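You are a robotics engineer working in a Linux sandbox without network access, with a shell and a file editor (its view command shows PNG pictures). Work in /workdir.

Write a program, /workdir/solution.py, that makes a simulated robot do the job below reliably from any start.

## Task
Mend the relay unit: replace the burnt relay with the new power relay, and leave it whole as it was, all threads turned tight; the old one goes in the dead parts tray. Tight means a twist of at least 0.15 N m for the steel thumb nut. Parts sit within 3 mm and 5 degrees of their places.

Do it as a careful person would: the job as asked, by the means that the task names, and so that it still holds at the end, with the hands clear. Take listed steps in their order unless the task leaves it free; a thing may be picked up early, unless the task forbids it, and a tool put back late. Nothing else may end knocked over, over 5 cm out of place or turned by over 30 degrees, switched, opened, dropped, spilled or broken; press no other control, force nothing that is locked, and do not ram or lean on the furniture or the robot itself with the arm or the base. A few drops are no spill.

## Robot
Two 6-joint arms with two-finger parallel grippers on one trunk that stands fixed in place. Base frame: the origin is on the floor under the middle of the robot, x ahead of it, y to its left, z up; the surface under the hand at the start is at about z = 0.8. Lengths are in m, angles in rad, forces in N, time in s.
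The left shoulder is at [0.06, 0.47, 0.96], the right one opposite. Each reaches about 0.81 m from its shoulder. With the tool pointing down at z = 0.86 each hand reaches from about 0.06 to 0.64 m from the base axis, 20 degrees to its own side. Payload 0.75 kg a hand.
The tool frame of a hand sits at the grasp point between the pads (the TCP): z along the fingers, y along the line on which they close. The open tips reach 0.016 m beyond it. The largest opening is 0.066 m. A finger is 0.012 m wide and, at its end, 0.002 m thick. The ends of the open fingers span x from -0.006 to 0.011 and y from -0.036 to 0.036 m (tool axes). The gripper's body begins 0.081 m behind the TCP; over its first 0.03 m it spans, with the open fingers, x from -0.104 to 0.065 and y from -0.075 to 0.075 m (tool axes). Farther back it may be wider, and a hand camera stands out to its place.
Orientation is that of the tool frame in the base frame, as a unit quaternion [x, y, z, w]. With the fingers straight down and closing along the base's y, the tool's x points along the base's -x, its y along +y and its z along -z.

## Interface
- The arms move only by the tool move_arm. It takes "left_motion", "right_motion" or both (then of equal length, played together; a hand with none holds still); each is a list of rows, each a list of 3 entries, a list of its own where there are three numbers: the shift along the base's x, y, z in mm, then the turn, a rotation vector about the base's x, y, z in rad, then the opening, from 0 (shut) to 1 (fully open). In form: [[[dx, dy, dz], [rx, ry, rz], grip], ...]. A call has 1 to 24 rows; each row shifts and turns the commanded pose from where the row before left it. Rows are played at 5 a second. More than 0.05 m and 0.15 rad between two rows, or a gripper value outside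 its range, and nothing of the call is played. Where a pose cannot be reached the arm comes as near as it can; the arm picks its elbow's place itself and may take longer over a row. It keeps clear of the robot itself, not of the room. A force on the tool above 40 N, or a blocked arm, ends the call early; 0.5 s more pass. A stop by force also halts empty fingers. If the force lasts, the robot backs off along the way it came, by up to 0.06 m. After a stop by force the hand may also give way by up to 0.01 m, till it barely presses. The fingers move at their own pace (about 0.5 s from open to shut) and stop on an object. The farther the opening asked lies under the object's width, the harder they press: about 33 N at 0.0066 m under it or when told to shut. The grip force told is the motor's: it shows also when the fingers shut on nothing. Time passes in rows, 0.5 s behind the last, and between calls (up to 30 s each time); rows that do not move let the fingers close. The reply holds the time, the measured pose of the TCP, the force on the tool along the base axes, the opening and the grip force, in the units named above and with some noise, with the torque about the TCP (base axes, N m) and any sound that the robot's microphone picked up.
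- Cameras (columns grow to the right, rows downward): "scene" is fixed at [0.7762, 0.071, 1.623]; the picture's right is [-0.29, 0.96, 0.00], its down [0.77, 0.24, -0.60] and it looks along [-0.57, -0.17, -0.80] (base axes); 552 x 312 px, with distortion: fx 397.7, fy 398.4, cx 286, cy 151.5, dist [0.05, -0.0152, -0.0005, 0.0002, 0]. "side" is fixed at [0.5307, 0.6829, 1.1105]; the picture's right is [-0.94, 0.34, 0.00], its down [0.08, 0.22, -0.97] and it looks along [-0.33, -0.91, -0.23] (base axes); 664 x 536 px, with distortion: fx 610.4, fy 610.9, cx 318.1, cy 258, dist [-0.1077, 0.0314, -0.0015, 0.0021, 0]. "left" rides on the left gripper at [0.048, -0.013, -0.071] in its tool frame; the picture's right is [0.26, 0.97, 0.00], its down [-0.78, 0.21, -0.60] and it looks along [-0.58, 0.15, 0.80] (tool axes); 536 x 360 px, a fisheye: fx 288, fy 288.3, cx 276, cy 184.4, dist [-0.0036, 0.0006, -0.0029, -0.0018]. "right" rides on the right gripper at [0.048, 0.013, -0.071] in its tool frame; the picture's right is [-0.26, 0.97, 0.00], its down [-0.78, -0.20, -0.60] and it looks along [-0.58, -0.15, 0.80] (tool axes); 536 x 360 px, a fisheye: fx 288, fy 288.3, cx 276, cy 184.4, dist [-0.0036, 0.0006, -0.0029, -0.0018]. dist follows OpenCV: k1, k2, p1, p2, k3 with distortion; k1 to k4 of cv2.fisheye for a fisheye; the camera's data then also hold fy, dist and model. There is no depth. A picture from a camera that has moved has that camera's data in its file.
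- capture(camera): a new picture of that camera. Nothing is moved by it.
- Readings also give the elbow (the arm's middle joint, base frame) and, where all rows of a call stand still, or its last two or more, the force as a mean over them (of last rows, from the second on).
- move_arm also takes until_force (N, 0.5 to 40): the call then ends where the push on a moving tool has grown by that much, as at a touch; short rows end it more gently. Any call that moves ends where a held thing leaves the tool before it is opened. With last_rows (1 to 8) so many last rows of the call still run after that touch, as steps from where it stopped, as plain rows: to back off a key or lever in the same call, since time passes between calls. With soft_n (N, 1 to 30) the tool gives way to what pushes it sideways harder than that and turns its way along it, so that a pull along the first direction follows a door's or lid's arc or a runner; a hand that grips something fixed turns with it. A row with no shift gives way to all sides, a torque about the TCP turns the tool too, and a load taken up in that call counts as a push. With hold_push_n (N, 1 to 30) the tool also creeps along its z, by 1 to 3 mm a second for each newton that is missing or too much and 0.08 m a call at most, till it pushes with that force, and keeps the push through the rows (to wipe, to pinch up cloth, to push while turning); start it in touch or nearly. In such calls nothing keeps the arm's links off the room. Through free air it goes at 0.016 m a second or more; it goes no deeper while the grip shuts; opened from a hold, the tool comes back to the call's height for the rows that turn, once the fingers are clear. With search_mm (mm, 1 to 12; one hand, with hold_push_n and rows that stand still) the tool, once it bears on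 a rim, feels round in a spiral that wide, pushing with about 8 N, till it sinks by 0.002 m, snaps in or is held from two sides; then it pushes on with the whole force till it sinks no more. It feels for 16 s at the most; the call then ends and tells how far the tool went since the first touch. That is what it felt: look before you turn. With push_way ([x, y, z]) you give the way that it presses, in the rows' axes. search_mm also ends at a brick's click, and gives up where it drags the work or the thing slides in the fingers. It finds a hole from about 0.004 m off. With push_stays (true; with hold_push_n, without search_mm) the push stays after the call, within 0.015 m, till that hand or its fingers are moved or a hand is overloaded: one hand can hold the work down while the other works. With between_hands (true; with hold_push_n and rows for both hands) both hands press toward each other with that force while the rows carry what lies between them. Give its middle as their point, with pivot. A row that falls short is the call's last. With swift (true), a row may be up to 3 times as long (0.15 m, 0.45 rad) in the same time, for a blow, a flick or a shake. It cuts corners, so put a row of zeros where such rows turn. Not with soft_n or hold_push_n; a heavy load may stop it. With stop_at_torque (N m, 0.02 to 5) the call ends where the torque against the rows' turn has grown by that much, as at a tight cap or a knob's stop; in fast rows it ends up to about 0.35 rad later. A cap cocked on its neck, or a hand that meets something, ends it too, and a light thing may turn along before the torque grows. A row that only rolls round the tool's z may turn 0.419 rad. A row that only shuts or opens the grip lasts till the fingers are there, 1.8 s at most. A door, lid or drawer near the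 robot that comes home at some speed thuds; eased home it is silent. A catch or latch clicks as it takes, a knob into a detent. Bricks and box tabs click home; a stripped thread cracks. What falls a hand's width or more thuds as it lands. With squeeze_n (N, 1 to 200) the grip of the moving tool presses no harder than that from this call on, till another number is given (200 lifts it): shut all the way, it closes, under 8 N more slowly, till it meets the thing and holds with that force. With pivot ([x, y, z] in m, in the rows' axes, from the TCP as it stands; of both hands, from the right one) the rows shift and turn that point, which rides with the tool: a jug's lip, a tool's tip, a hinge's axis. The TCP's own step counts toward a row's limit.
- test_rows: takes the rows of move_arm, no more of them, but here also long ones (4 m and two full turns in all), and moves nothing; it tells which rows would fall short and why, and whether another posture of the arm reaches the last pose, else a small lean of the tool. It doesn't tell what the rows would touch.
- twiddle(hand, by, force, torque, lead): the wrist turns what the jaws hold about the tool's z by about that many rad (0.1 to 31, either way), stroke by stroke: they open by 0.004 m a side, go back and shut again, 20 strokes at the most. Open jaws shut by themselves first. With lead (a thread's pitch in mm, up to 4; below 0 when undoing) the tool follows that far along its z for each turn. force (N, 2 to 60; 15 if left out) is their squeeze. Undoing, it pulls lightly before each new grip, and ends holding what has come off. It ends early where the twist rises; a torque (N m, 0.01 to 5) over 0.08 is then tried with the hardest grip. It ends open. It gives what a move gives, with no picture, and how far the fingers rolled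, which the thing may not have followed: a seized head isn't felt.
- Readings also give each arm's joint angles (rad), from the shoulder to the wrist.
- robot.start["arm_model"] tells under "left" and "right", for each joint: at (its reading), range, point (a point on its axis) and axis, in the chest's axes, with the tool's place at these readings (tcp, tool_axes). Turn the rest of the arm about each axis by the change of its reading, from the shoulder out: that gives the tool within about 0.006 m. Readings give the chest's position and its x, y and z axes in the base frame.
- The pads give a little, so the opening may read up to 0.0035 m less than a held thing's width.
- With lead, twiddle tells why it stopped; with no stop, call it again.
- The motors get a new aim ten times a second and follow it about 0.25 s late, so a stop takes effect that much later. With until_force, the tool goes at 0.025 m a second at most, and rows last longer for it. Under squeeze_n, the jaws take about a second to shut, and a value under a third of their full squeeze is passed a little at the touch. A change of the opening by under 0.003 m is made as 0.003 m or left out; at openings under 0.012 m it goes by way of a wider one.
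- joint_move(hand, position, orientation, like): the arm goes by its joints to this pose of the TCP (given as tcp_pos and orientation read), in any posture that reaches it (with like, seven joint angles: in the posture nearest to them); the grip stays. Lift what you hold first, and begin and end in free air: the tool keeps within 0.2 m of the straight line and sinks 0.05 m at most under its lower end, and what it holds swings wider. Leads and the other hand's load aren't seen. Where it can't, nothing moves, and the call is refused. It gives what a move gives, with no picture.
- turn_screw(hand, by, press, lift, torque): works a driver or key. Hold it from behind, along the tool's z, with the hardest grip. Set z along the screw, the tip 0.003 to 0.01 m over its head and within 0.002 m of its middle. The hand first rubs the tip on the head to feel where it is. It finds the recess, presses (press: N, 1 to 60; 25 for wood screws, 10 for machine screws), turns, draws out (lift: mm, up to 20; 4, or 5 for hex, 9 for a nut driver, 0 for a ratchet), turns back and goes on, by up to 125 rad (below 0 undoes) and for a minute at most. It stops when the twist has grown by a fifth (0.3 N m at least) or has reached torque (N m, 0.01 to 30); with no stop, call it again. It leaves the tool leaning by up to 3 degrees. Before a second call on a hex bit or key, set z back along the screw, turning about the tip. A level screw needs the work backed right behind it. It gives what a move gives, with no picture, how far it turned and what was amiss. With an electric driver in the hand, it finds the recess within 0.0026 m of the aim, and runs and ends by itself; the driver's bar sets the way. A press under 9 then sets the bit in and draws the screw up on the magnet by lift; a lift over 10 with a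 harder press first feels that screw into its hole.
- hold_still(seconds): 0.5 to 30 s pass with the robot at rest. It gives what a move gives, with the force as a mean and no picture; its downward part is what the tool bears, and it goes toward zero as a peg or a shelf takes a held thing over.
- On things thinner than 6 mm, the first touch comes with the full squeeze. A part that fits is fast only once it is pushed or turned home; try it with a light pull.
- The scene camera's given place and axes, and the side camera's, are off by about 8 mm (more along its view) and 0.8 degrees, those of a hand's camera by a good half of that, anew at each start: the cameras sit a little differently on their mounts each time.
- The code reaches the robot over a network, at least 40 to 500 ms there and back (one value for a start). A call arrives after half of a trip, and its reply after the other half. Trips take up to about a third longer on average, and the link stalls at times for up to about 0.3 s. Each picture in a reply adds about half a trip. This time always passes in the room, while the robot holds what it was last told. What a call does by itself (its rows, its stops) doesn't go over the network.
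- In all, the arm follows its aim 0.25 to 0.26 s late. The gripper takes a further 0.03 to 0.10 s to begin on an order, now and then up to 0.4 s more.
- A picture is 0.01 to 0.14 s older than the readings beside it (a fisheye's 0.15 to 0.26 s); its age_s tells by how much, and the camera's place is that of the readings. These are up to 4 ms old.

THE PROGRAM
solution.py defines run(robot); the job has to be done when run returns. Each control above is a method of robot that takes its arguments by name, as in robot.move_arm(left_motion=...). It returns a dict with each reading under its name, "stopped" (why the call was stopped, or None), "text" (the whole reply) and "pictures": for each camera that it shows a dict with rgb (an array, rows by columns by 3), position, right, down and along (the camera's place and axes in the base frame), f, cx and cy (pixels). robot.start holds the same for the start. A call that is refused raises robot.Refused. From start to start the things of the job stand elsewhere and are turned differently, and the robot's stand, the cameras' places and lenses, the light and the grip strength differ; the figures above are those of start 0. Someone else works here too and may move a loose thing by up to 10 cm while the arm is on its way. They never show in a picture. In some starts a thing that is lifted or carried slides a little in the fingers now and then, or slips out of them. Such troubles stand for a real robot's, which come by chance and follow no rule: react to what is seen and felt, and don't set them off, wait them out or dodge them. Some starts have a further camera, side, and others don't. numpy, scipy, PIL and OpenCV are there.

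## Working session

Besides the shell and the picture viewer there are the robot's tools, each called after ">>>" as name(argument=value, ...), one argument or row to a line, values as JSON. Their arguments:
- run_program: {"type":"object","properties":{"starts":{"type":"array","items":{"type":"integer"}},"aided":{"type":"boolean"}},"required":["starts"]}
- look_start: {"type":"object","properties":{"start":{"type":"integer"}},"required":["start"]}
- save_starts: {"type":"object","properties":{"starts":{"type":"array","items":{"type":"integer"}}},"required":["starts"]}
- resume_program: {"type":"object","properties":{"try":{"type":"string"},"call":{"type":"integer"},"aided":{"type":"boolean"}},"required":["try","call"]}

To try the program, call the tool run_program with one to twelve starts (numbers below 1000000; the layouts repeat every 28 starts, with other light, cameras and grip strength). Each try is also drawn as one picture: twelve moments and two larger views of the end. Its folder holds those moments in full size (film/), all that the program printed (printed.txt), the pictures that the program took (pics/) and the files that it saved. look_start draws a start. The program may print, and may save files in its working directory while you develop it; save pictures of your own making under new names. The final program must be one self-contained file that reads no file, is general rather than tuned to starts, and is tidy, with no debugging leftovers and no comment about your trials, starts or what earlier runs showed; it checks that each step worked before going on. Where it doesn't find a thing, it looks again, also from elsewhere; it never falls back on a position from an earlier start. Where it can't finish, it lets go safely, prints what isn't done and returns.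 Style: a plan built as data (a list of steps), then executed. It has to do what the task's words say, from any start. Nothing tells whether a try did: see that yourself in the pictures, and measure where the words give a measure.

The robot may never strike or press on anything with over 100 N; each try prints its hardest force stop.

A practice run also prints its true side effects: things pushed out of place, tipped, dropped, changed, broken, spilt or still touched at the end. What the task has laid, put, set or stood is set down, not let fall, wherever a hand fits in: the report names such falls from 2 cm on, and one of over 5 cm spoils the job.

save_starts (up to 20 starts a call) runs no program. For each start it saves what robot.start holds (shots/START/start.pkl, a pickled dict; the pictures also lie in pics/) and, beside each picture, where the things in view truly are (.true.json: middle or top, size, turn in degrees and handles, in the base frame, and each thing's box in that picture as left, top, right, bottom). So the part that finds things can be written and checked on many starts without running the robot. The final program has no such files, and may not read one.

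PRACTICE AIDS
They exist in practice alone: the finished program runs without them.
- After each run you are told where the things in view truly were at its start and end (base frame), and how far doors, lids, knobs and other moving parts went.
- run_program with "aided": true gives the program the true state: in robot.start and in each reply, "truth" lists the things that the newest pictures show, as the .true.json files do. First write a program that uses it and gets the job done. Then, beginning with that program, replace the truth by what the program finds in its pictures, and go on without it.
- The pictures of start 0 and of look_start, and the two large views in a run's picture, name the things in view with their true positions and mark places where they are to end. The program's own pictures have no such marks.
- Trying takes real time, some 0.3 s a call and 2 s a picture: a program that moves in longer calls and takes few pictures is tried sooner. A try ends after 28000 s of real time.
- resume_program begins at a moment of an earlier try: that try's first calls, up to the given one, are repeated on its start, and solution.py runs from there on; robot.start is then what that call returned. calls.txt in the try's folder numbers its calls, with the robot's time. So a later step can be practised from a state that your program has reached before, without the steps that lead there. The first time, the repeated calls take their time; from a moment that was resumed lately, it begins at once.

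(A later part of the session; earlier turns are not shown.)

>>> run_program(
  starts=[0,10,4,17],
  aided=true,
)

```text
start 0: the program ran to its end; ended at 2265 s after 1570 calls; force stops 0; side effects: none; picture: runs/033_start0/film.png
truly, at the start (base frame, m): relay unit middle [0.378, -0.079, 0.849], turned -116.0 degrees; unit cover middle [0.378, -0.079, 0.864], turned -116.0 degrees; power relay middle [0.435, -0.355, 0.817], turned 99.0 degrees; steel thumb nut middle [0.42, -0.021, 0.892], turned -116.0 degrees; steel thumb nut middle [0.358, -0.147, 0.892], turned -116.0 degrees; dead parts tray top [0.424, 0.144, 0.804], turned -100.0 degrees; dead parts tray middle [0.424, 0.144, 0.812], turned -100.0 degrees; relay holder middle [0.46, -0.3, 0.814], turned -90.0 degrees; 20-pin memory chip marked 006 middle [0.604, -0.1, 0.805], turned -102.0 degrees; 20-pin memory chip marked 005 middle [0.614, -0.101, 0.805], turned -112.0 degrees; edge connector adapter middle [0.6, -0.049, 0.804], turned -95.0 degrees; tin signal modulator middle [0.628, -0.193, 0.813], turned -98.0 degrees; 16-pin memory chip middle [0.628, -0.104, 0.805], turned -98.0 degrees; red wire middle [0.631, -0.217, 0.803]; orange wire middle [0.639, -0.216, 0.805]; blue wire middle [0.64, -0.231, 0.804]
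truly, at the end (base frame, m): relay unit middle [0.371, -0.083, 0.849], turned -112.0 degrees; unit cover middle [0.371, -0.082, 0.864], turned -112.0 degrees; power relay middle [0.363, -0.028, 0.855], turned -112.0 degrees; power relay middle [0.345, -0.071, 0.855], turned -112.0 degrees; power relay middle [0.327, -0.116, 0.855], turned -112.0 degrees; steel thumb nut middle [0.408, -0.022, 0.898], turned -81.0 degrees; steel thumb nut middle [0.355, -0.152, 0.892], turned -113.0 degrees; burnt relay middle [0.419, 0.149, 0.816], turned -132.0 degrees; dead parts tray top [0.424, 0.144, 0.804], turned -100.0 degrees; cell contact slider middle [0.6, -0.459, 0.839], slid to 0.0 (shut 0.0, open 0.007); cell tester load key middle [0.618, -0.509, 0.828], slid to -0.0 (shut 0.0, open 0.002); relay holder middle [0.46, -0.299, 0.814], turned -90.0 degrees; aa battery middle [0.61, -0.577, 0.807], turned 0.0 degrees; aa battery middle [0.61, -0.605, 0.807], turned 0.0 degrees; aa battery middle [0.61, -0.633, 0.807], turned 0.0 degrees; cell tester middle [0.63, -0.485, 0.821], turned -90.0 degrees
truly, parts that move: cell contact slider slides from 0 (shut) to 7 (open) mm: 0 at the start, 0 to 0 on the way, 0 at the end; cell tester load key slides from 0 (shut) to 2 (open) mm: -0 at the start, -0 to -0 on the way, -0 at the end; chip tester power switch slides from 0 (shut) to 12 (open) mm: 0 at the start, 0 to 0 on the way, 0 at the end; test socket lid turns from 0 (shut) to 105 (open) degrees: -0 at the start, -0 to -0 on the way, -0 at the end; chip tester test key slides from 0 (shut) to 2 (open) mm: -0 at the start, -0 to -0 on the way, -0 at the end
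Could not plug in the new relay: the new relay does not go into its place.
Could not tighten the left nut: the relay unit does not stay in sight.
Could not tighten the left nut: the relay unit does not stay in sight.
Could not tighten the left nut: the relay unit does not stay in sight.
Could not tighten the left nut: the relay unit does not stay in sight.
Could not tighten the left nut: the relay unit does not stay in sight.
Not done: tighten the left nut

start 10: the program ran to its end; ended at 1639 s after 1079 calls; force stops 0; side effects: none; picture: runs/033_start10/film.png
truly, at the start (base frame, m): relay unit middle [0.435, -0.028, 0.849], turned -70.0 degrees; unit cover middle [0.435, -0.028, 0.864], turned -70.0 degrees; power relay middle [0.396, -0.226, 0.814], turned 178.0 degrees; steel thumb nut middle [0.422, 0.042, 0.892], turned -70.0 degrees; steel thumb nut middle [0.471, -0.09, 0.892], turned -70.0 degrees; dead parts tray top [0.416, 0.193, 0.804], turned -94.0 degrees; dead parts tray middle [0.416, 0.193, 0.812], turned -94.0 degrees; relay holder middle [0.468, -0.243, 0.814], turned -76.0 degrees; jumper board middle [0.617, 0.067, 0.811], turned -73.0 degrees; edge connector adapter middle [0.6, 0.001, 0.804], turned -95.0 degrees; 20-pin memory chip marked 006 middle [0.604, -0.05, 0.805], turned -102.0 degrees; 20-pin memory chip marked 005 middle [0.614, -0.051, 0.805], turned -112.0 degrees; tin signal modulator middle [0.628, -0.143, 0.813], turned -98.0 degrees; 16-pin memory chip middle [0.628, -0.054, 0.805], turned -98.0 degrees; red wire middle [0.631, -0.167, 0.803]; orange wire middle [0.639, -0.166, 0.805]
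truly, at the end (base frame, m): relay unit middle [0.432, -0.031, 0.849], turned -69.0 degrees; unit cover middle [0.432, -0.032, 0.864], turned -69.0 degrees; power relay middle [0.406, -0.041, 0.855], turned -69.0 degrees; steel thumb nut middle [0.419, 0.038, 0.892], turned -61.0 degrees; steel thumb nut middle [0.469, -0.092, 0.892], turned -65.0 degrees; burnt relay middle [0.406, 0.197, 0.816], turned -129.0 degrees; dead parts tray top [0.416, 0.193, 0.804], turned -94.0 degrees; spare memory chip middle [0.574, 0.582, 0.806], turned -90.0 degrees; chip tester test key middle [0.618, 0.462, 0.84], slid to -0.0 (shut 0.0, open 0.002); spare memory chip middle [0.6, 0.582, 0.806], turned -98.0 degrees; chip tray middle [0.6, 0.61, 0.805], turned -90.0 degrees; aa battery middle [0.61, -0.583, 0.807], turned 0.0 degrees; chip tester power switch middle [0.617, 0.394, 0.845], slid to 0.0 (shut 0.0, open 0.012); test socket lid middle [0.663, 0.456, 0.853], turned to -0.0 degrees (shut 0.0, open 105.0); cell tester middle [0.63, -0.435, 0.821], turned -90.0 degrees; chip tester middle [0.645, 0.42, 0.828], turned -90.0 degrees
truly, parts that move: cell contact slider slides from 0 (shut) to 7 (open) mm: 0 at the start, 0 to 0 on the way, 0 at the end; chip tester test key slides from 0 (shut) to 2 (open) mm: -0 at the start, -0 to -0 on the way, -0 at the end; chip tester power switch slides from 0 (shut) to 12 (open) mm: 0 at the start, 0 to 0 on the way, 0 at the end; test socket lid turns from 0 (shut) to 105 (open) degrees: -0 at the start, -0 to -0 on the way, -0 at the end; cell tester load key slides from 0 (shut) to 2 (open) mm: -0 at the start, -0 to -0 on the way, -0 at the end; sprung cell contact slides from 0 (shut) to 4 (open) mm: -0 at the start, -0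 to -0 on the way, -0 at the end
Could not take off the right nut: the thumb nut slipped out of the right hand.
Done #1079 t1639

start 4: the program ran to its end; ended at 1143 s after 855 calls; force stops 0; side effects: none; picture: runs/033_start4/film.png
truly, at the start (base frame, m): relay unit middle [0.49, -0.139, 0.849], turned -70.0 degrees; unit cover middle [0.49, -0.139, 0.864], turned -70.0 degrees; power relay middle [0.461, -0.309, 0.822], turned 107.0 degrees; steel thumb nut middle [0.478, -0.069, 0.892], turned -70.0 degrees; steel thumb nut middle [0.525, -0.201, 0.892], turned -70.0 degrees; dead parts tray top [0.524, 0.102, 0.804], turned -115.0 degrees; relay holder middle [0.476, -0.334, 0.814], turned -73.0 degrees; dead parts tray middle [0.524, 0.102, 0.812], turned -115.0 degrees; jumper board middle [0.667, -0.033, 0.811], turned -73.0 degrees; edge connector adapter middle [0.65, -0.099, 0.804], turned -95.0 degrees; 20-pin memory chip marked 006 middle [0.654, -0.15, 0.805], turned -102.0 degrees; tin signal modulator middle [0.678, -0.243, 0.813], turned -98.0 degrees; 20-pin memory chip marked 005 middle [0.664, -0.151, 0.805], turned -112.0 degrees; red wire middle [0.681, -0.267, 0.803]; orange wire middle [0.689, -0.266, 0.805]; 16-pin memory chip middle [0.678, -0.154, 0.805], turned -98.0 degrees
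truly, at the end (base frame, m): relay unit middle [0.485, -0.141, 0.849], turned -70.0 degrees; unit cover middle [0.485, -0.141, 0.864], turned -70.0 degrees; power relay middle [0.442, -0.106, 0.855], turned -70.0 degrees; power relay middle [0.459, -0.151, 0.855], turned -70.0 degrees; power relay middle [0.475, -0.196, 0.855], turned -70.0 degrees; steel thumb nut middle [0.383, -0.473, 0.807], turned -67.0 degrees; steel thumb nut middle [0.518, -0.216, 0.897], turned 9.0 degrees; burnt relay middle [0.516, 0.107, 0.816], turned -126.0 degrees; dead parts tray top [0.524, 0.102, 0.804], turned -115.0 degrees; relay holder middle [0.476, -0.334, 0.814], turned -73.0 degrees; cell contact slider middle [0.65, -0.509, 0.839], slid to 0.0 (shut 0.0, open 0.007); cell tester load key middle [0.668, -0.559, 0.828], slid to -0.0 (shut 0.0, open 0.002); aa battery middle [0.66, -0.627, 0.807], turned 0.0 degrees; cell tester middle [0.68, -0.535, 0.821], turned -90.0 degrees; chip tray middle [0.65, 0.51, 0.805], turned -90.0 degrees; aa battery middle [0.66, -0.655, 0.807], turned 0.0 degrees
truly, parts that move: chip tester test key slides from 0 (shut) to 2 (open) mm: -0 at the start, -0 to -0 on the way, -0 at the end; cell contact slider slides from 0 (shut) to 7 (open) mm: 0 at the start, 0 to 0 on the way, 0 at the end; cell tester load key slides from 0 (shut) to 2 (open) mm: -0 at the start, -0 to -0 on the way, -0 at the end; chip tester power switch slides from 0 (shut) to 12 (open) mm: 0 at the start, 0 to 0 on the way, 0 at the end; test socket lid turns from 0 (shut) to 105 (open) degrees: -0 at the start, -0 to -0 on the way, -0 at the end; board preheater power switch slides from 0 (shut) to 12 (open) mm: 0 at the start, 0 to 0 on the way, 0 at the end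; sprung cell contact slides from 0 (shut) to 4 (open) mm: -0 at the start, -0 to -0 on the way, -0 at the end
Could not put the right nut on: the thumb nut slipped out of the right hand.
Could not tighten the right nut: the relay unit does not stay in sight.
Could not tighten the right nut: the relay unit does not stay in sight.
Could not tighten the right nut: the relay unit does not stay in sight.
Could not tighten the right nut: the relay unit does not stay in sight.
Could not tighten the right nut: the relay unit does not stay in sight.
Not done: tighten the right nut

start 17: the program ran to its end; ended at 1683 s after 1272 calls; force stops 0; side effects: none; picture: runs/033_start17/film.png
truly, at the start (base frame, m): relay unit middle [0.428, -0.031, 0.849], turned -57.0 degrees; unit cover middle [0.428, -0.031, 0.864], turned -57.0 degrees; power relay middle [0.491, -0.249, 0.82], turned -45.0 degrees; steel thumb nut middle [0.4, 0.034, 0.892], turned -57.0 degrees; steel thumb nut middle [0.476, -0.083, 0.892], turned -57.0 degrees; dead parts tray top [0.411, 0.266, 0.804], turned -79.0 degrees; dead parts tray middle [0.411, 0.266, 0.812], turned -79.0 degrees; relay holder middle [0.496, -0.202, 0.814], turned -87.0 degrees; jumper board middle [0.617, 0.117, 0.811], turned -73.0 degrees; edge connector adapter middle [0.6, 0.051, 0.804], turned -95.0 degrees; 20-pin memory chip marked 006 middle [0.604, 0.0, 0.805], turned -102.0 degrees; 20-pin memory chip marked 005 middle [0.614, -0.001, 0.805], turned -112.0 degrees; tin signal modulator middle [0.628, -0.093, 0.813], turned -98.0 degrees; clear relay middle [0.648, 0.042, 0.812], turned -83.0 degrees
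truly, at the end (base frame, m): relay unit middle [0.423, -0.037, 0.849], turned -58.0 degrees; unit cover middle [0.423, -0.037, 0.864], turned -58.0 degrees; power relay middle [0.399, -0.052, 0.855], turned -58.0 degrees; steel thumb nut middle [0.396, 0.029, 0.892], turned -41.0 degrees; steel thumb nut middle [0.47, -0.09, 0.892], turned -41.0 degrees; burnt relay middle [0.404, 0.267, 0.816], turned -121.0 degrees; dead parts tray top [0.411, 0.266, 0.804], turned -79.0 degrees; chip tester power switch middle [0.617, 0.444, 0.845], slid to 0.0 (shut 0.0, open 0.012); aa battery middle [0.61, -0.505, 0.807], turned 0.0 degrees; dead parts tray middle [0.411, 0.266, 0.812], turned -79.0 degrees; aa battery middle [0.61, -0.477, 0.807], turned 0.0 degrees; chip tray middle [0.6, 0.66, 0.805], turned -90.0 degrees; cell tester load key middle [0.618, -0.409, 0.828], slid to -0.0 (shut 0.0, open 0.002); cell contact slider middle [0.6, -0.359, 0.839], slid to 0.0 (shut 0.0, open 0.007); chip tester middle [0.645, 0.47, 0.828], turned -90.0 degrees; sprung cell contact middle [0.608, -0.359, 0.836], slid to -0.0 (shut 0.0, open 0.004)
truly, parts that move: cell tester load key slides from 0 (shut) to 2 (open) mm: -0 at the start, -0 to -0 on the way, -0 at the end; cell contact slider slides from 0 (shut) to 7 (open) mm: 0 at the start, 0 to 0 on the way, 0 at the end; sprung cell contact slides from 0 (shut) to 4 (open) mm: -0 at the start, -0 to -0 on the way, -0 at the end; chip tester power switch slides from 0 (shut) to 12 (open) mm: 0 at the start, 0 to 0 on the way, 0 at the end; test socket lid turns from 0 (shut) to 105 (open) degrees: -0 at the start, -0 to -0 on the way, -0 at the end; chip tester test key slides from 0 (shut) to 2 (open) mm: -0 at the start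, -0 to -0 on the way, -0 at the end
Could not stand the new relay up: the new relay slipped out of the right hand.
Could not plug in the new relay: the new relay does not go into its place.
Done #1272 t1682
```

```bash
cd /workdir && ls && wc -l src/*.py dev/wrap.py && ls runs | tail -12 && wc -l runs/033_*/log.txt
```

```text
__pycache__
dev
grid.py
lay.py
lay2.py
mk.sh
mont.py
mont2.py
pics
runs
shots
solution.py
src
start0
v
   91 src/a_geom.py
  429 src/b_vision.py
  141 src/b_vision2.py
  255 src/c_arm.py
   51 src/d_cal.py
  139 src/e_hand.py
  670 src/f_job.py
  103 dev/wrap.py
 1879 total
030_start4
031_start0
031_start10
031_start15
032_start0
032_start10
032_start17
032_start4
033_start0
033_start10
033_start17
033_start4
  318 runs/033_start0/log.txt
  244 runs/033_start10/log.txt
  266 runs/033_start17/log.txt
  214 runs/033_start4/log.txt
 1042 total
```

```bash
cd /workdir && cat src/f_job.py
```

```text
# ---------------------------------------------------------------- the job

SURVEY = [(0.06, 0.19, 0, 0), (0.05, 0.16, 1.2, 0), (0.05, 0.17, -1.2, 0),
          (0.09, 0.2, 0.3, 0.3), (0.02, 0.18, -0.5, -0.25), (0.03, 0.16, 0, 0)]
RELAY_VIEWS = [(0.09, 0), (0.08, 0.9), (0.06, 1.8), (0.08, -0.9), (0.05, -1.8), (0.04, 0.3), (0.08, 2.6), (0.11, 1.3)]
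FEEL_ROUND = np.array([(0, 0), (0.9, 0), (-0.9, 0), (0, 0.9), (0, -0.9),
                       (1.3, 1.3), (-1.3, -1.3), (1.3, -1.3), (-1.3, 1.3)]) * MM
ALONG = spin(np.pi) @ DOWN
LEAD = MM / (2 * np.pi)
THREAD = 0.006
WOUND = 2.75
TIGHT = 0.165


def gripper_hull(opening):
    """Points on the underside of the gripper's body and on its fingers (tool frame), and the room each needs."""
    body = np.mgrid[-104:65:13j, -75:75:11j, -81:-81:1j].reshape(3, -1).T
    camera = np.mgrid[30:68:3j, -8:34:3j, -58:-58:1j].reshape(3, -1).T
    fingers = [(x, side * (opening / MM / 2 + y), z) for z in np.arange(15, -67, -4.5) for side in (-1, 1)
               for x in np.linspace(0.36 * z - 7, 12 - 0.18 * z, 4) for y in (1.6 - 0.1 * z, 10 - 0.52 * z)]
    points = np.vstack([body, camera, fingers]) * MM
    return points, np.interp(-points[:, 2], [-0.016, 0.06], [0.003, 0.012])


class Job:
    """The steps of the job. Each may be called again after a mishap and goes on from there."""

    def __init__(self, robot):
        self.link = Link(robot)
        self.right, self.left = self.hands = [Hand(self.link, hand) for hand in HANDS]
        self.bench = Bench()
        self.unit = Thing("relay unit", cover_shape(STUDS), 0.085)
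        self.tray = Thing("dead parts tray", tray_shape(), 0.024)
        self.cover = Thing("cover", cover_shape([]), 0.085, floors=(BENCH - 0.024, BENCH + 0.006), width=0.0125,
                           carry=0.99, slop=[0.002, 0.001, 0.002, 0.02, 0.06, 0.02])
        self.nuts = [Thing("thumb nut", nut_shape(), 0.015, [0], (BENCH, BENCH + 0.088), 0.022, 0.946,
                           [0.003, 0.001, 0.002, 0.01, 0.04, 0.001]) for _ in STUDS]
        self.relay = Thing("new relay", relay_shape(), width=0.0227, carry=0.97,
                           slop=[0.003, 0.001, 0.003, 0.02, 0.06, 0.02])
        self.burnt = Thing("burnt relay", relay_shape(label=False), width=0.0227, carry=0.97)
        self.relay.fitted = False
        self.socket, self.spare = None, None
        self.chance = np.random.default_rng(0)

    # ---- seeing

    def mark(self, thing, fitted):
        """Notes that a part has left or joined the unit, which changes the unit's looks."""
        thing.fitted = fitted
        if self.cover.fitted:
            self.unit.shape = cover_shape([stud for stud, nut in zip(STUDS, self.nuts) if nut.fitted])
            self.unit.level = 0.085
        else:
            odd = "burnt" if self.burnt.fitted else "good" if self.relay.fitted else "empty"
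            self.unit.shape = open_shape([odd if i == self.socket else "good" for i in range(3)])
            self.unit.level = 0.029

    def use(self, hand):
        """Gets the other hand out of the way."""
        (self.left if hand is self.right else self.right).rest()
        return hand

    def search(self, hand, thing, span=0.13):
        if not hand.load:
            hand.grip = 1.0
        for roll, height in ((0, 1.03), (1.2, 1.0), (-1.2, 1.0), (2.5, 1.0), (0, 1.1)):
            hand.travel(hand.view(thing.pose[:3, 3], 0.09, height, roll), 0.02)
            shot = hand.look()
            for nut in self.nuts:
                if thing in self.nuts and nut is not thing:
                    shot.hide(apply(self.stud(nut, 0.085) if nut.fitted else nut.pose, nut.shape.points), 4)
            if thing.search(shot, span):
                return
        raise Trouble(f"the {thing.name} is not to be seen")

    def approach(self, hand, thing, goal, rises=(0.065, 0.03)):
        """Brings the hand over goal(), which hangs on the thing's pose, by sight. Returns the last picture."""
        opening = hand.grip
        for _ in range(4):
            for rise in rises:
                hand.grip, aim = opening, goal()
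                hand.travel(hand.leaned(shift(z=rise) @ aim), 0.003)
                shot = hand.look()
                if not thing.refit(shot, [thing.pose]):
                    self.search(hand, thing)
                    break
                if norm(gap(aim, goal())[:2]) > 0.012:
                    break
            else:
                return shot
        raise Trouble(f"the {thing.name} does not stay in sight")

    def pick(self, hand, thing, grip):
        """Takes a standing thing; grip() is the tool's pose for that."""
        hand.grip = (thing.width + 0.02) / 0.066
        self.approach(hand, thing, grip)
        hand.close_in(grip())
        hand.grasp(thing)
        hand.creep(UP * 0.02, 0.007, 14)
        hand.look()

    def line_up(self, hand, place):
        """Brings the load to place() by sight of both the load and the unit."""
        hand.go(place() @ inv(hand.hold), 0.0007)
        for _ in range(4):
            if not self.unit.refit(hand.look(), [self.unit.pose]):
                raise Trouble("the unit is not where it was")
            way = gap(hand.carried, place())[:3]
            if norm(way[:2]) < 0.0005:
                break
            hand.settle(hand.tool[:3, 3] + way, 0.0004)

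    def seat(self, hand, place, clear, leeway, force):
        """Lowers the load from a clear height into its place; where it catches, feels round for it."""
        for offset in FEEL_ROUND:
            hand.settle(hand.tool[:3, 3] + apply(place, [*offset, clear]) - hand.carried[:3, 3], 0.0004)
            hand.creep(-UP * (clear + 0.004), 0.0025, force)
            height = hand.carried[2, 3] - place[2, 3]
            if height < leeway:
                return
            hand.creep(UP * max(clear - height, 0.002), 0.004, 12)
            hand.look()
        raise Trouble(f"the {hand.load.name} does not go into its place")

    def stands_proud(self, hand, thing, place):
        """How far a part is seen above place(), its seat on the unit."""
        top = thing.shape.points[:, 2].max()
        shot = self.approach(hand, self.unit, lambda: hand.view(place()[:3, 3], 0.005, place()[2, 3] + top), (0.045,))
        guesses = [place() @ shift(z=z * MM) for z in (0, 3, 6, 9)]
        fit = best_fit(thing.shape, [(shot, shot.pose)], guesses, [0.0004, 0.0004, 0.004, 0.005, 0.005, 0.01], (4, 3, 2, 2))
        if fit.score < 0.5:
            raise Trouble(f"the {thing.name} does not show in its place")
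        return fit.pose[2, 3] - place()[2, 3]

    # ---- getting to know the bench

    def overviews(self):
        """Pictures of the whole bench: from the fixed cameras, then from the hands held high."""
        for hand in self.hands:
            hand.rest()
        for camera in ("scene", "side"):
            if camera in self.link.robot.start["pictures"]:
                yield self.link.overview(camera)
        for hand in self.hands:
            for side in (0.2, 0.45):
                hand.travel(pose(DOWN, [0.28, side * np.sign(hand.shoulder[1]), 1.1]), 0.02)
                yield hand.look()
            hand.rest()

    def spot_unit(self):
        for picture in self.overviews():
            fit = spot_cover(picture, self.unit.shape)
            if fit and fit.score > 0.65:
                return pose(spin(heading(fit.pose)), [*fit.pose[:2, 3], BENCH])
        raise Trouble("the relay unit is not to be seen")

    def survey(self, hand, anchor):
        """Looks at the unit from several sides and calibrates the hand on it."""
        hand.grip, shots, top = 0.6, [], apply(anchor, [0, 0, 0.085])
        for back, height, roll, lean in SURVEY:
            R = spin(hand.bearing(top) + roll)
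            view = pose(R @ rot([0, lean, 0]) @ DOWN, anchor[:3, 3] + R @ [-back, 0, height])
            view = hand.leaned(view, top, spare=0.008)
            view[2, 3] = max(view[2, 3], 0.958)
            hand.go(hand.leaned(view, spare=0.008), 0.03, 0.04)
            self.link.call("hold_still", seconds=0.5)
            shots.append(hand.shoot(masked=False))
        return learn_arm(hand, shots, self.unit.shape, anchor)

    def calibrate(self):
        """Both hands learn their true places from the unit, which the fixed camera watches meanwhile."""
        before = self.spot_unit()
        by_right = self.survey(self.use(self.right), before)
        by_left = self.survey(self.use(self.left), by_right)
        if norm(gap(before, self.spot_unit()) * [1, 1, 0, 0, 0, 0.1]) > 0.007:
            raise Trouble("the unit has been moved")
        self.left.bias, self.unit.pose = by_right @ inv(by_left), by_right

    def map_bench(self):
        """Finds the tray and free places for the parts, and gives each nut to the nearer hand."""
        self.bench, centre = Bench(), self.unit.pose[:3, 3]
        for hand in self.hands:
            hand.grip = 1.0
            for side in (0.7, 0.5, 0.27):
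                hand.travel(pose(DOWN, [0.3, side * np.sign(hand.shoulder[1]), 1.07]), 0.02)
                self.bench.add(hand.look())
            hand.rest()
        self.tray.pose = shift(0.03, 0.22) @ self.unit.pose
        self.search(self.left, self.tray, 0.22)
        self.find_relay()
        for point, radius in ((centre, 0.17), (self.tray.pose[:3, 3], 0.11), (self.relay.pose[:3, 3], 0.09)):
            self.bench.take(point, radius)
        discs = [(0.14, 0.06), (0.045, 0.085), (-0.045, 0.085)]
        self.spare = self.bench.claim(discs, self.right.shoulder, np.array([centre[0], -0.58]))
        for nut, stud in zip(self.nuts, STUDS):
            nut.stud, nut.rise = np.array(stud) * MM, 0.0
            point = apply(self.unit.pose, [*nut.stud, 0])
            nut.hand = min(self.hands, key=lambda hand: norm(point - hand.shoulder))
            spot = self.bench.claim([(0, 0.045)], nut.hand.shoulder, point)
            nut.spot = pose(spin(nut.hand.bearing(spot)), spot)

    # ---- the new relay

    def relay_leads(self):
        """Places where the new relay may be: where it was, then orange patches anywhere."""
        near = np.r_[self.unit.pose[:2, 3] + [0.05, -0.2], BENCH + 0.02]
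        if self.relay.pose is not None:
            near[:2] = apply(self.relay.pose, RELAY_MIDDLE[:3, 3])[:2]
            yield near
        for picture in self.overviews():
            self.hide_unit(picture)
            for place, _, _ in orange_patches(picture, near, 0.6)[:3]:
                if self.right.stretch(pose(DOWN, place)) < 0.63:
                    yield place

    def hide_unit(self, picture):
        if not self.cover.fitted:
            picture.hide(apply(self.unit.pose, np.mgrid[-0.08:0.08:5j, -0.05:0:2j, 0.03:0.08:2j].reshape(3, -1).T), 4)

    def find_relay(self):
        """Finds the new relay's pose, however it lies, from the three views that glare spoils least."""
        hand = self.right
        for near in self.relay_leads():
            self.use(hand).grip, sightings = 1.0, []
            for count, (back, roll) in enumerate(RELAY_VIEWS):
                hand.travel(hand.view(near, back, 0.95, roll), 0.02)
                shot = hand.look()
                self.hide_unit(shot)
                for near, blob, area in orange_patches(shot, near, 0.025 if sightings else 0.15)[:1]:
                    sightings.append((area, shot, blob))
                views = [view[1:] for view in sorted(sightings, key=lambda view: -view[0])[:3]]
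                if count == 1 and not views:
                    break
                if count >= 4 and len(views) == 3 and any(view[0] is shot or count == 4 for view in views):
                    T, merit = match_relay(views, near)
                    if merit > 0.8:
                        self.relay.pose = self.read_label([view[0] for view in views], T) if T[2, 2] > 0.95 else T
                        self.relay.lost = False
                        return
        raise Trouble("the new relay is not to be seen")

    def read_label(self, shots, T):
        """The upright relay's pose, turned so that the label's bold line is on its +y side."""
        guesses = [levelled(T) @ pose(spin(turn)) for turn in (0, np.pi / 2)]
        views = [(shot, shot.pose) for shot in shots]
        T = best_fit(self.relay.shape, views, guesses, [0.004] * 3 + [0.02, 0.02, 0.1]).pose
        bold = np.nansum([shade(shot, T, -6.5, -2.5) - shade(shot, T, 2.5, 6.5) for shot in shots])
        return T if bold > 0 else T @ pose(spin(np.pi))

    def crowding(self, T, opening):
        """By how much the gripper, on its way in to this pose, lacks room."""
        points, needs = gripper_hull(opening)
        points, needs = apply(T, np.vstack([points, points - UP * 0.025])), np.tile(needs, 2)
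        things = [self.unit, self.tray] + [self.cover] * (not self.cover.fitted)
        rooms = [thing.shape.room(apply(inv(thing.pose), points)) for thing in things]
        rooms.append(points[:, 2] - BENCH - 2 * (needs - 0.003))
        return max((needs - np.min(rooms, 0)).max(), 0)

    def side_grip(self, opening):
        """The best grip across the lying relay: near to upright, in reach and clear of the unit."""
        hand, M = self.right, self.relay.pose @ RELAY_MIDDLE
        across, choices = min(M[:3, :2].T, key=lambda axis: abs(axis[2])), []
        for y in (across, -across):
            level = unit(y * [1, 1, 0])
            for slant in np.arange(-0.3, 0.31, 0.15):
                for pitch in np.arange(-0.6, 0.61, 0.2):
                    side = slant - np.arcsin(y[2])
                    R = np.c_[np.cross(UP, level), level, -UP] @ rot([side, 0, 0]) @ rot([0, pitch, 0])
                    T = pose(R, M[:3, 3] - MM * UP) @ inv(PAD)
                    cost = (300 * self.crowding(T, opening) + 100 * max(hand.stretch(T) - 0.585, 0) + 2 * abs(slant)
                            + 0.6 * abs(side) + 0.5 * abs(pitch) + 0.3 * abs(R[:, 2] @ M[:3, 2])
                            + 5 * max(abs(R[:, 2] @ M[:3, 2]) - 0.6, 0) + self.chance.uniform(0, 0.1))
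                    choices.append((cost, T))
        choices = sorted(choices, key=lambda choice: choice[0])[:20]
        return min(choices, key=lambda choice: choice[0] + 0.05 * hand.roll_at(choice[1]) ** 2)[1]

    def take_lying_relay(self, grip, short, *square):
        """Closes on the relay's sides, which the pads set square and centre."""
        hand = self.right
        hand.grip = 0.64
        hand.close_in(hand.within_roll(grip), 0.04, short)
        hand.grasp(self.relay)
        middle = hand.hold @ RELAY_MIDDLE
        middle[1, 3] = 0
        hand.hold = squared(middle, *[way @ hand.tool[:3, :3] for way in square], np.eye(3)[1]) @ inv(RELAY_MIDDLE)
        hand.creep(UP * 0.03, 0.01, 14)

    def lay_relay_out(self):
        """Lays the relay flat on free bench, its pins to the right."""
        hand = self.right
        if not hand.load:
            self.take_lying_relay(self.side_grip(0.042), 0.008)
        closing, axis = hand.tool[:3, 1], hand.carried[:3, 2]
< truncated lines 296-320 >
...return
            if not hand.load and M[1, 2] > 0.93 and norm(M[:2, 3] - self.spare[:2]) < 0.04:
                self.tip_relay_up()
            else:
                self.lay_relay_out()
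        raise Trouble("the new relay does not stay upright")

    # ---- the nuts

    def stud(self, nut, height):
        """The pose of a nut whose foot is this high on its stud."""
        point = apply(self.unit.pose, [*nut.stud, height])
        return pose(spin(nut.hand.bearing(point)), point)

    def nut_grip(self, nut):
        """The tool's pose in the nut's frame: leaned as far as the way to the stud asks for."""
        top = self.stud(nut, 0.106)
        return inv(top) @ nut.hand.leaned(top @ pose(DOWN, UP * 0.02), apply(top, UP * 0.0095))

    def aim_at_nut(self, nut, rise):
        """Where the tool has to be, as it points now, for a nut that is this far undone."""
        return self.stud(nut, 0.0945 + rise)[:3, 3] - nut.hand.tool[:3, 2] * 0.0105

    def ring_nut(self, nut, end):
        """Puts the open fingers round a nut, with the wrist wound up to this angle."""
        hand = nut.hand
        hand.grip = 0.56
        self.approach(hand, self.unit, lambda: self.stud(nut, 0.085) @ self.nut_grip(nut), (0.045, 0.028))
        grip = self.stud(nut, 0.085) @ self.nut_grip(nut)
        hand.go(shift(z=0.024) @ grip, 0.002)
        hand.find_axis(end)
        hand.go(turned(hand.tool, swing_to(hand.tool[:3, 2], grip[:3, 2])), 0.002)
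        hand.settle(self.aim_at_nut(nut, 0.022), 0.001)
        if not hand.creep(self.aim_at_nut(nut, nut.rise) - hand.tool[:3, 3], 0.007, 7):
            raise Trouble("something is in the way of the fingers at the nut")

    def stroke(self, nut, angle, pace=0.4, **options):
        """Takes the nut, turns it and lets go; tells whether a rising twist ended the turn."""
        hand = nut.hand
        hand.settle(self.aim_at_nut(nut, nut.rise), 0.001)
        hand.pinch(nut)
        before = hand.joints()[5]
        reply = hand.play(hand.rolls(angle, -angle * LEAD, pace), **options)
        nut.rise = np.clip(nut.rise - (hand.joints()[5] - before) * LEAD, 0, THREAD)
        hand.set_grip(0.037)
        return bool(reply["stopped"])

    def unscrew(self, nut):
        """Undoes a nut, stroke by stroke, until a light pull lifts it off its stud."""
        hand = nut.hand
        self.ring_nut(nut, WOUND)
        for _ in range(16):
            hand.wind(WOUND)
            self.stroke(nut, -2 * WOUND)
            if nut.rise == THREAD:
                hand.wind(0)
                hand.settle(self.aim_at_nut(nut, nut.rise), 0.0007)
                nut.pose = self.stud(nut, 0.085 + nut.rise)
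                hand.grasp(nut)
                if hand.creep(UP * 0.013, 0.002, 8):
                    return self.mark(nut, False)
                hand.load = None
                hand.set_grip(0.037)
        raise Trouble("the nut does not come off")

    def find_nut(self, nut):
        """Looks for a nut that has slipped; it may have fallen onto its stud."""
        self.approach(nut.hand, self.unit, lambda: self.stud(nut, 0.085) @ self.nut_grip(nut), (0.06,))
        self.search(nut.hand, nut)
        self.mark(nut, norm(gap(nut.pose, self.stud(nut, 0))[:2]) < 0.003)
        nut.lost, nut.rise = False, THREAD

    def pick_nut(self, nut):
        """Takes a loose nut from the side on which the fingers have room."""
        hand, grip = nut.hand, self.nut_grip(nut)

        def goal():
            point, choices = nut.pose[:3, 3], []
            for roll in np.arange(-1.5, 1.6, 0.25):
                T = pose(spin(hand.bearing(point) + roll), point)
                choices.append((self.crowding(T @ grip, 0.042) + max(hand.stretch(T @ grip) - hand.REACH, 0)
                                + 0.001 * abs(roll), T))
            nut.pose = min(choices, key=lambda choice: choice[0])[1]
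            return hand.leaned(nut.pose @ grip, apply(nut.pose, UP * 0.0095))

        self.pick(hand, nut, goal)

    def take_nut_off(self, index):
        nut = self.nuts[index]
        hand = self.use(nut.hand)
        if nut.lost:
            self.find_nut(nut)
        if nut.fitted:
            self.unscrew(nut)
        elif not hand.load:
            self.pick_nut(nut)
        hand.put_down(nut.spot)

    def put_nut_on(self, index):
        nut = self.nuts[index]
        hand = self.use(nut.hand)
        if nut.lost:
            self.find_nut(nut)
        if nut.fitted:
            return
        if not hand.load:
            self.pick_nut(nut)
        self.approach(hand, self.unit, lambda: self.stud(nut, 0.098) @ inv(hand.hold), (0.028,))
        self.line_up(hand, lambda: self.stud(nut, 0.102))
        self.seat(hand, self.stud(nut, 0.091), 0.01, 0.0035, 5)
        hand.release(0.02)
        nut.rise = THREAD
        self.mark(nut, True)

    def holds_twist(self, nut):
        """Whether slow, short strokes twice meet the twist of a tight nut."""
        hand, met = nut.hand, 0
        for count in range(6):
            hand.wind(-0.4)
            hand.wind(-0.3)
            met += self.stroke(nut, 0.5, 0.05, stop_at_torque=TIGHT)
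            if met == 2 or met == 0 and count == 2:
                break
        return met == 2

    def tighten_nut(self, index):
        nut = self.nuts[index]
        hand = self.use(nut.hand)
        self.ring_nut(nut, -WOUND)
        for _ in range(16):
            hand.wind(-WOUND)
            if self.stroke(nut, 2 * WOUND, stop_at_torque=0.13):
                if self.holds_twist(nut):
                    break
                self.ring_nut(nut, -WOUND)
        else:
            raise Trouble("the nut does not get tight")
        for _ in range(2):
            hand.wind(-0.3)
            self.stroke(nut, 0.45, 0.05)
        hand.slide(UP * 0.03)
        if self.stands_proud(hand, nut, lambda: self.stud(nut, 0.085)) > 0.002:
            raise Trouble("the nut is not down on the cover")

    # ---- the cover

    def cover_grip(self):
        """The tool's pose in the cover's frame: on the handle, leaned to reach high over the unit."""
        high = self.unit.pose @ shift(z=0.092)
        T = high @ pose(ALONG, UP * 0.1035)
        return inv(high) @ self.right.leaned(T, apply(T, [0.009, 0, 0.016]), T[:3, 1])

    def park_cover(self):
        self.right.put_down(pose(spin(-np.pi / 2), self.spare - UP * 0.024))

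    def pick_cover(self):
        """Takes the loose cover from the bench, or from the unit if it has fallen back there."""
        hand, grip = self.right, self.cover_grip()
        if self.cover.lost:
            self.cover.pose = levelled(self.cover.pose)
            self.search(hand, self.cover)
        self.pick(hand, self.cover, lambda: hand.within_roll(self.cover.pose @ grip))
        if norm(gap(hand.carried, self.unit.pose)[:2]) < 0.05:
            self.lift_cover()

    def lift_cover(self):
        hand = self.right
        if not hand.creep(UP * (BENCH + 0.087 - hand.carried[2, 3]), 0.008, 14):
            hand.creep(-UP * 0.09, 0.005, 5)
            hand.release()
            self.cover.lost = True
            raise Trouble("the cover sticks")

    def take_cover_off(self):
        hand = self.use(self.right)
        if self.cover.fitted:
            hand.grip = 0.5
            self.approach(hand, self.unit, lambda: self.unit.pose @ self.cover_grip())
            hand.close_in(self.unit.pose @ self.cover_grip())
            self.cover.pose = self.unit.pose
            hand.grasp(self.cover)
            self.mark(self.cover, False)
            self.lift_cover()
        elif not hand.load:
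            self.pick_cover()
        self.park_cover()

    def put_cover_on(self):
        """The held cover hides the unit, so the unit is measured first."""
        hand = self.use(self.right)
        if hand.load or self.cover.lost:
            self.take_cover_off()
        hand.grip = 0.7
        self.approach(hand, self.unit, lambda: self.unit.pose @ self.cover_grip(), (0.065, 0.045))
        self.pick_cover()
        hand.travel(self.unit.pose @ shift(z=0.088) @ inv(hand.hold), 0.002)
        hand.look()
        hand.go(self.unit.pose @ shift(z=0.083) @ inv(hand.hold), 0.0007)
        for height in (0.06, 0.04, 0.021):
            if not hand.creep(apply(self.unit.pose, UP * height) - hand.carried[:3, 3], 0.007, 6):
                raise Trouble("the cover catches on something")
            hand.look()
        hand.go(self.unit.pose @ shift(z=0.02) @ inv(hand.hold), 0.0006)
        self.seat(hand, self.unit.pose, 0.018, 0.0035, 6)
        hand.release()
        self.mark(self.cover, True)

    # ---- the swap

    def socket_pose(self, index=None):
        """The pose of a relay that sits in this socket, or else in the burnt one's."""
        x, y = SOCKETS[self.socket if index is None else index]
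        return self.unit.pose @ shift(x * MM, y * MM, 0.032)

    def find_burnt(self):
        """The burnt relay is the one whose top is dark."""
        hand = self.use(self.right)
        hand.grip = 1.0
        for x, y in ((0.03, -0.028), (0.04, -0.045), (0.015, -0.015)):
            shot = self.approach(hand, self.unit, lambda: self.unit.pose @ pose(ALONG, [x, y, 0]), (0.165,))
            shades = [shade(shot, self.socket_pose(index), -7, 7) for index in range(3)]
            if not np.isnan(shades).any() and np.diff(np.sort(shades))[0] > 0.5:
                self.socket = int(np.argmin(shades))
                return self.mark(self.burnt, True)
        raise Trouble("no relay looks burnt")

    def pull_burnt(self):
        """Rocks the relay out under a light pull; a straight pull would lift the unit."""
        hand, grip = self.use(self.right), pose(ALONG, UP * 0.043)
        if not hand.load:
            hand.grip = 0.62
            self.approach(hand, self.unit, lambda: self.socket_pose() @ grip)
            self.burnt.pose = self.socket_pose()
            hand.close_in(hand.leaned(self.burnt.pose @ grip))
            hand.grasp(self.burnt)
        foot, still = UP * -0.035, np.zeros(6)
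        for angle in np.repeat([0.05, 0.08, 0.1, 0.1, 0.1, 0.12, 0.12, 0.12], 2) * ([1, -1] * 8):
            for _ in range(4):
                if hand.read("force")[2] > -9:
                    hand.play([np.r_[UP * 0.0016, 0, 0, 0], still])
            if hand.carried[2, 3] > self.burnt.pose[2, 3] + 0.011:
                hand.creep(UP * 0.03, 0.01, 14)
                return self.mark(self.burnt, False)
            turn = self.unit.pose[:3, 0] * angle
            rock = np.r_[foot - rot(turn) @ foot, turn] / 2
            hand.play([rock, rock, still, still, -rock, -rock, still])
        hand.release()
        raise Trouble("the burnt relay does not come out")

    def hand_over(self):
        """The hands meet in a V; the left takes the relay by the faces that the right leaves free."""
        give = spin(1.4) @ rot([0, -0.96, 0]) @ -UP
        take = give * [1, -1, 1]
        across = unit(np.cross(give, take))
        self.left.grip = 0.9
        self.right.travel(pose(np.c_[across, np.cross(give, across), give], [0.27, -0.014, 1.07]), 0.003)
        self.burnt.pose = self.right.carried
        tip = apply(self.burnt.pose, UP * 0.025) + take * 0.004
        grip = pose(np.c_[np.cross(take, across), -across, take], tip) @ inv(PAD)
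        self.left.travel(grip @ shift(z=-0.07), 0.003)
        self.left.go(grip, 0.002, 0.012)
        self.left.grasp(self.burnt)
        self.right.release(0.06)

    def bin_burnt(self):
        hand = self.left
        if not hand.load:
            if not self.right.load:
                raise Trouble("the burnt relay is lost")
            hand.rest()
            self.hand_over()
        self.use(hand)
        self.approach(hand, self.tray, lambda: hand.view(self.tray.pose[:3, 3], 0.05, BENCH), (0.18,))
        centre = self.tray.pose[:3, 3]
        middle = squared(hand.view(centre, 0, BENCH) @ hand.hold @ RELAY_MIDDLE, UP)
        hand.put_down(pose(middle[:3, :3], centre + UP * 0.017) @ inv(RELAY_MIDDLE))

    def plug_relay(self):
        hand = self.use(self.right)
        if not self.relay.fitted:
            if not hand.load:
                self.stand_relay()
                self.pick(hand, self.relay, lambda: hand.within_roll(self.relay.pose @ pose(ALONG, UP * 0.047)))
            self.approach(hand, self.unit, lambda: self.socket_pose() @ inv(hand.hold), (0.074, 0.04))
            self.line_up(hand, lambda: self.socket_pose() @ shift(z=0.013))
            self.seat(hand, self.socket_pose(), 0.012, 0.002, 26)
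            hand.slide(UP * 0.008)
            hand.release(0.04)
            self.mark(self.relay, True)
        if self.stands_proud(hand, self.relay, self.socket_pose) > 0.002:
            raise Trouble("the new relay is not home")

    # ---- the end

    def stand_clear(self):
        for hand in self.hands:
            hand.rest()

    def let_go(self):
        """Sets down whatever is held, on free bench, and takes the hands away."""
        for hand in self.hands:
            try:
                if hand.load:
                    spot = self.spare if hand.load is self.cover else self.bench.claim(
                        [(0, 0.04)], hand.shoulder, hand.tool[:3, 3])
                    lowest = apply(hand.carried, hand.load.shape.points)[:, 2].min()
                    hand.put_down(pose(hand.carried[:3, :3], spot + UP * (hand.carried[2, 3] - lowest)))
                hand.rest()
            except (Trouble, self.link.robot.Refused) as trouble:
                print(f"The {hand.hand} hand could not clear away: {trouble}")


PLAN = [
    ("find the unit and calibrate the hands", Job.calibrate),
    ("map the bench", Job.map_bench),
    ("stand the new relay up", Job.stand_relay),
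    ("take off the left nut", Job.take_nut_off, 0),
    ("take off the right nut", Job.take_nut_off, 1),
    ("take off the cover", Job.take_cover_off),
    ("find the burnt relay", Job.find_burnt),
    ("pull out the burnt relay", Job.pull_burnt),
    ("lay the burnt relay in the tray", Job.bin_burnt),
    ("plug in the new relay", Job.plug_relay),
    ("put the cover on", Job.put_cover_on),
    ("put the right nut on", Job.put_nut_on, 1),
    ("tighten the right nut", Job.tighten_nut, 1),
    ("put the left nut on", Job.put_nut_on, 0),
    ("tighten the left nut", Job.tighten_nut, 0),
    ("take the hands away", Job.stand_clear),
]
TRIES = 5


def attempt(job, title, step, *arguments):
    for _ in range(TRIES):
        try:
            step(job, *arguments)
            return True
        except (Trouble, job.link.robot.Refused) as trouble:
            print(f"Could not {title}: {trouble}.")
    return False


def run(robot):
    job = Job(robot)
    for index, entry in enumerate(PLAN):
        if not attempt(job, *entry):
            job.let_go()
            print("Not done:", "; ".join(entry[0] for entry in PLAN[index:]))
            return
    print("The relay unit is mended.")
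```

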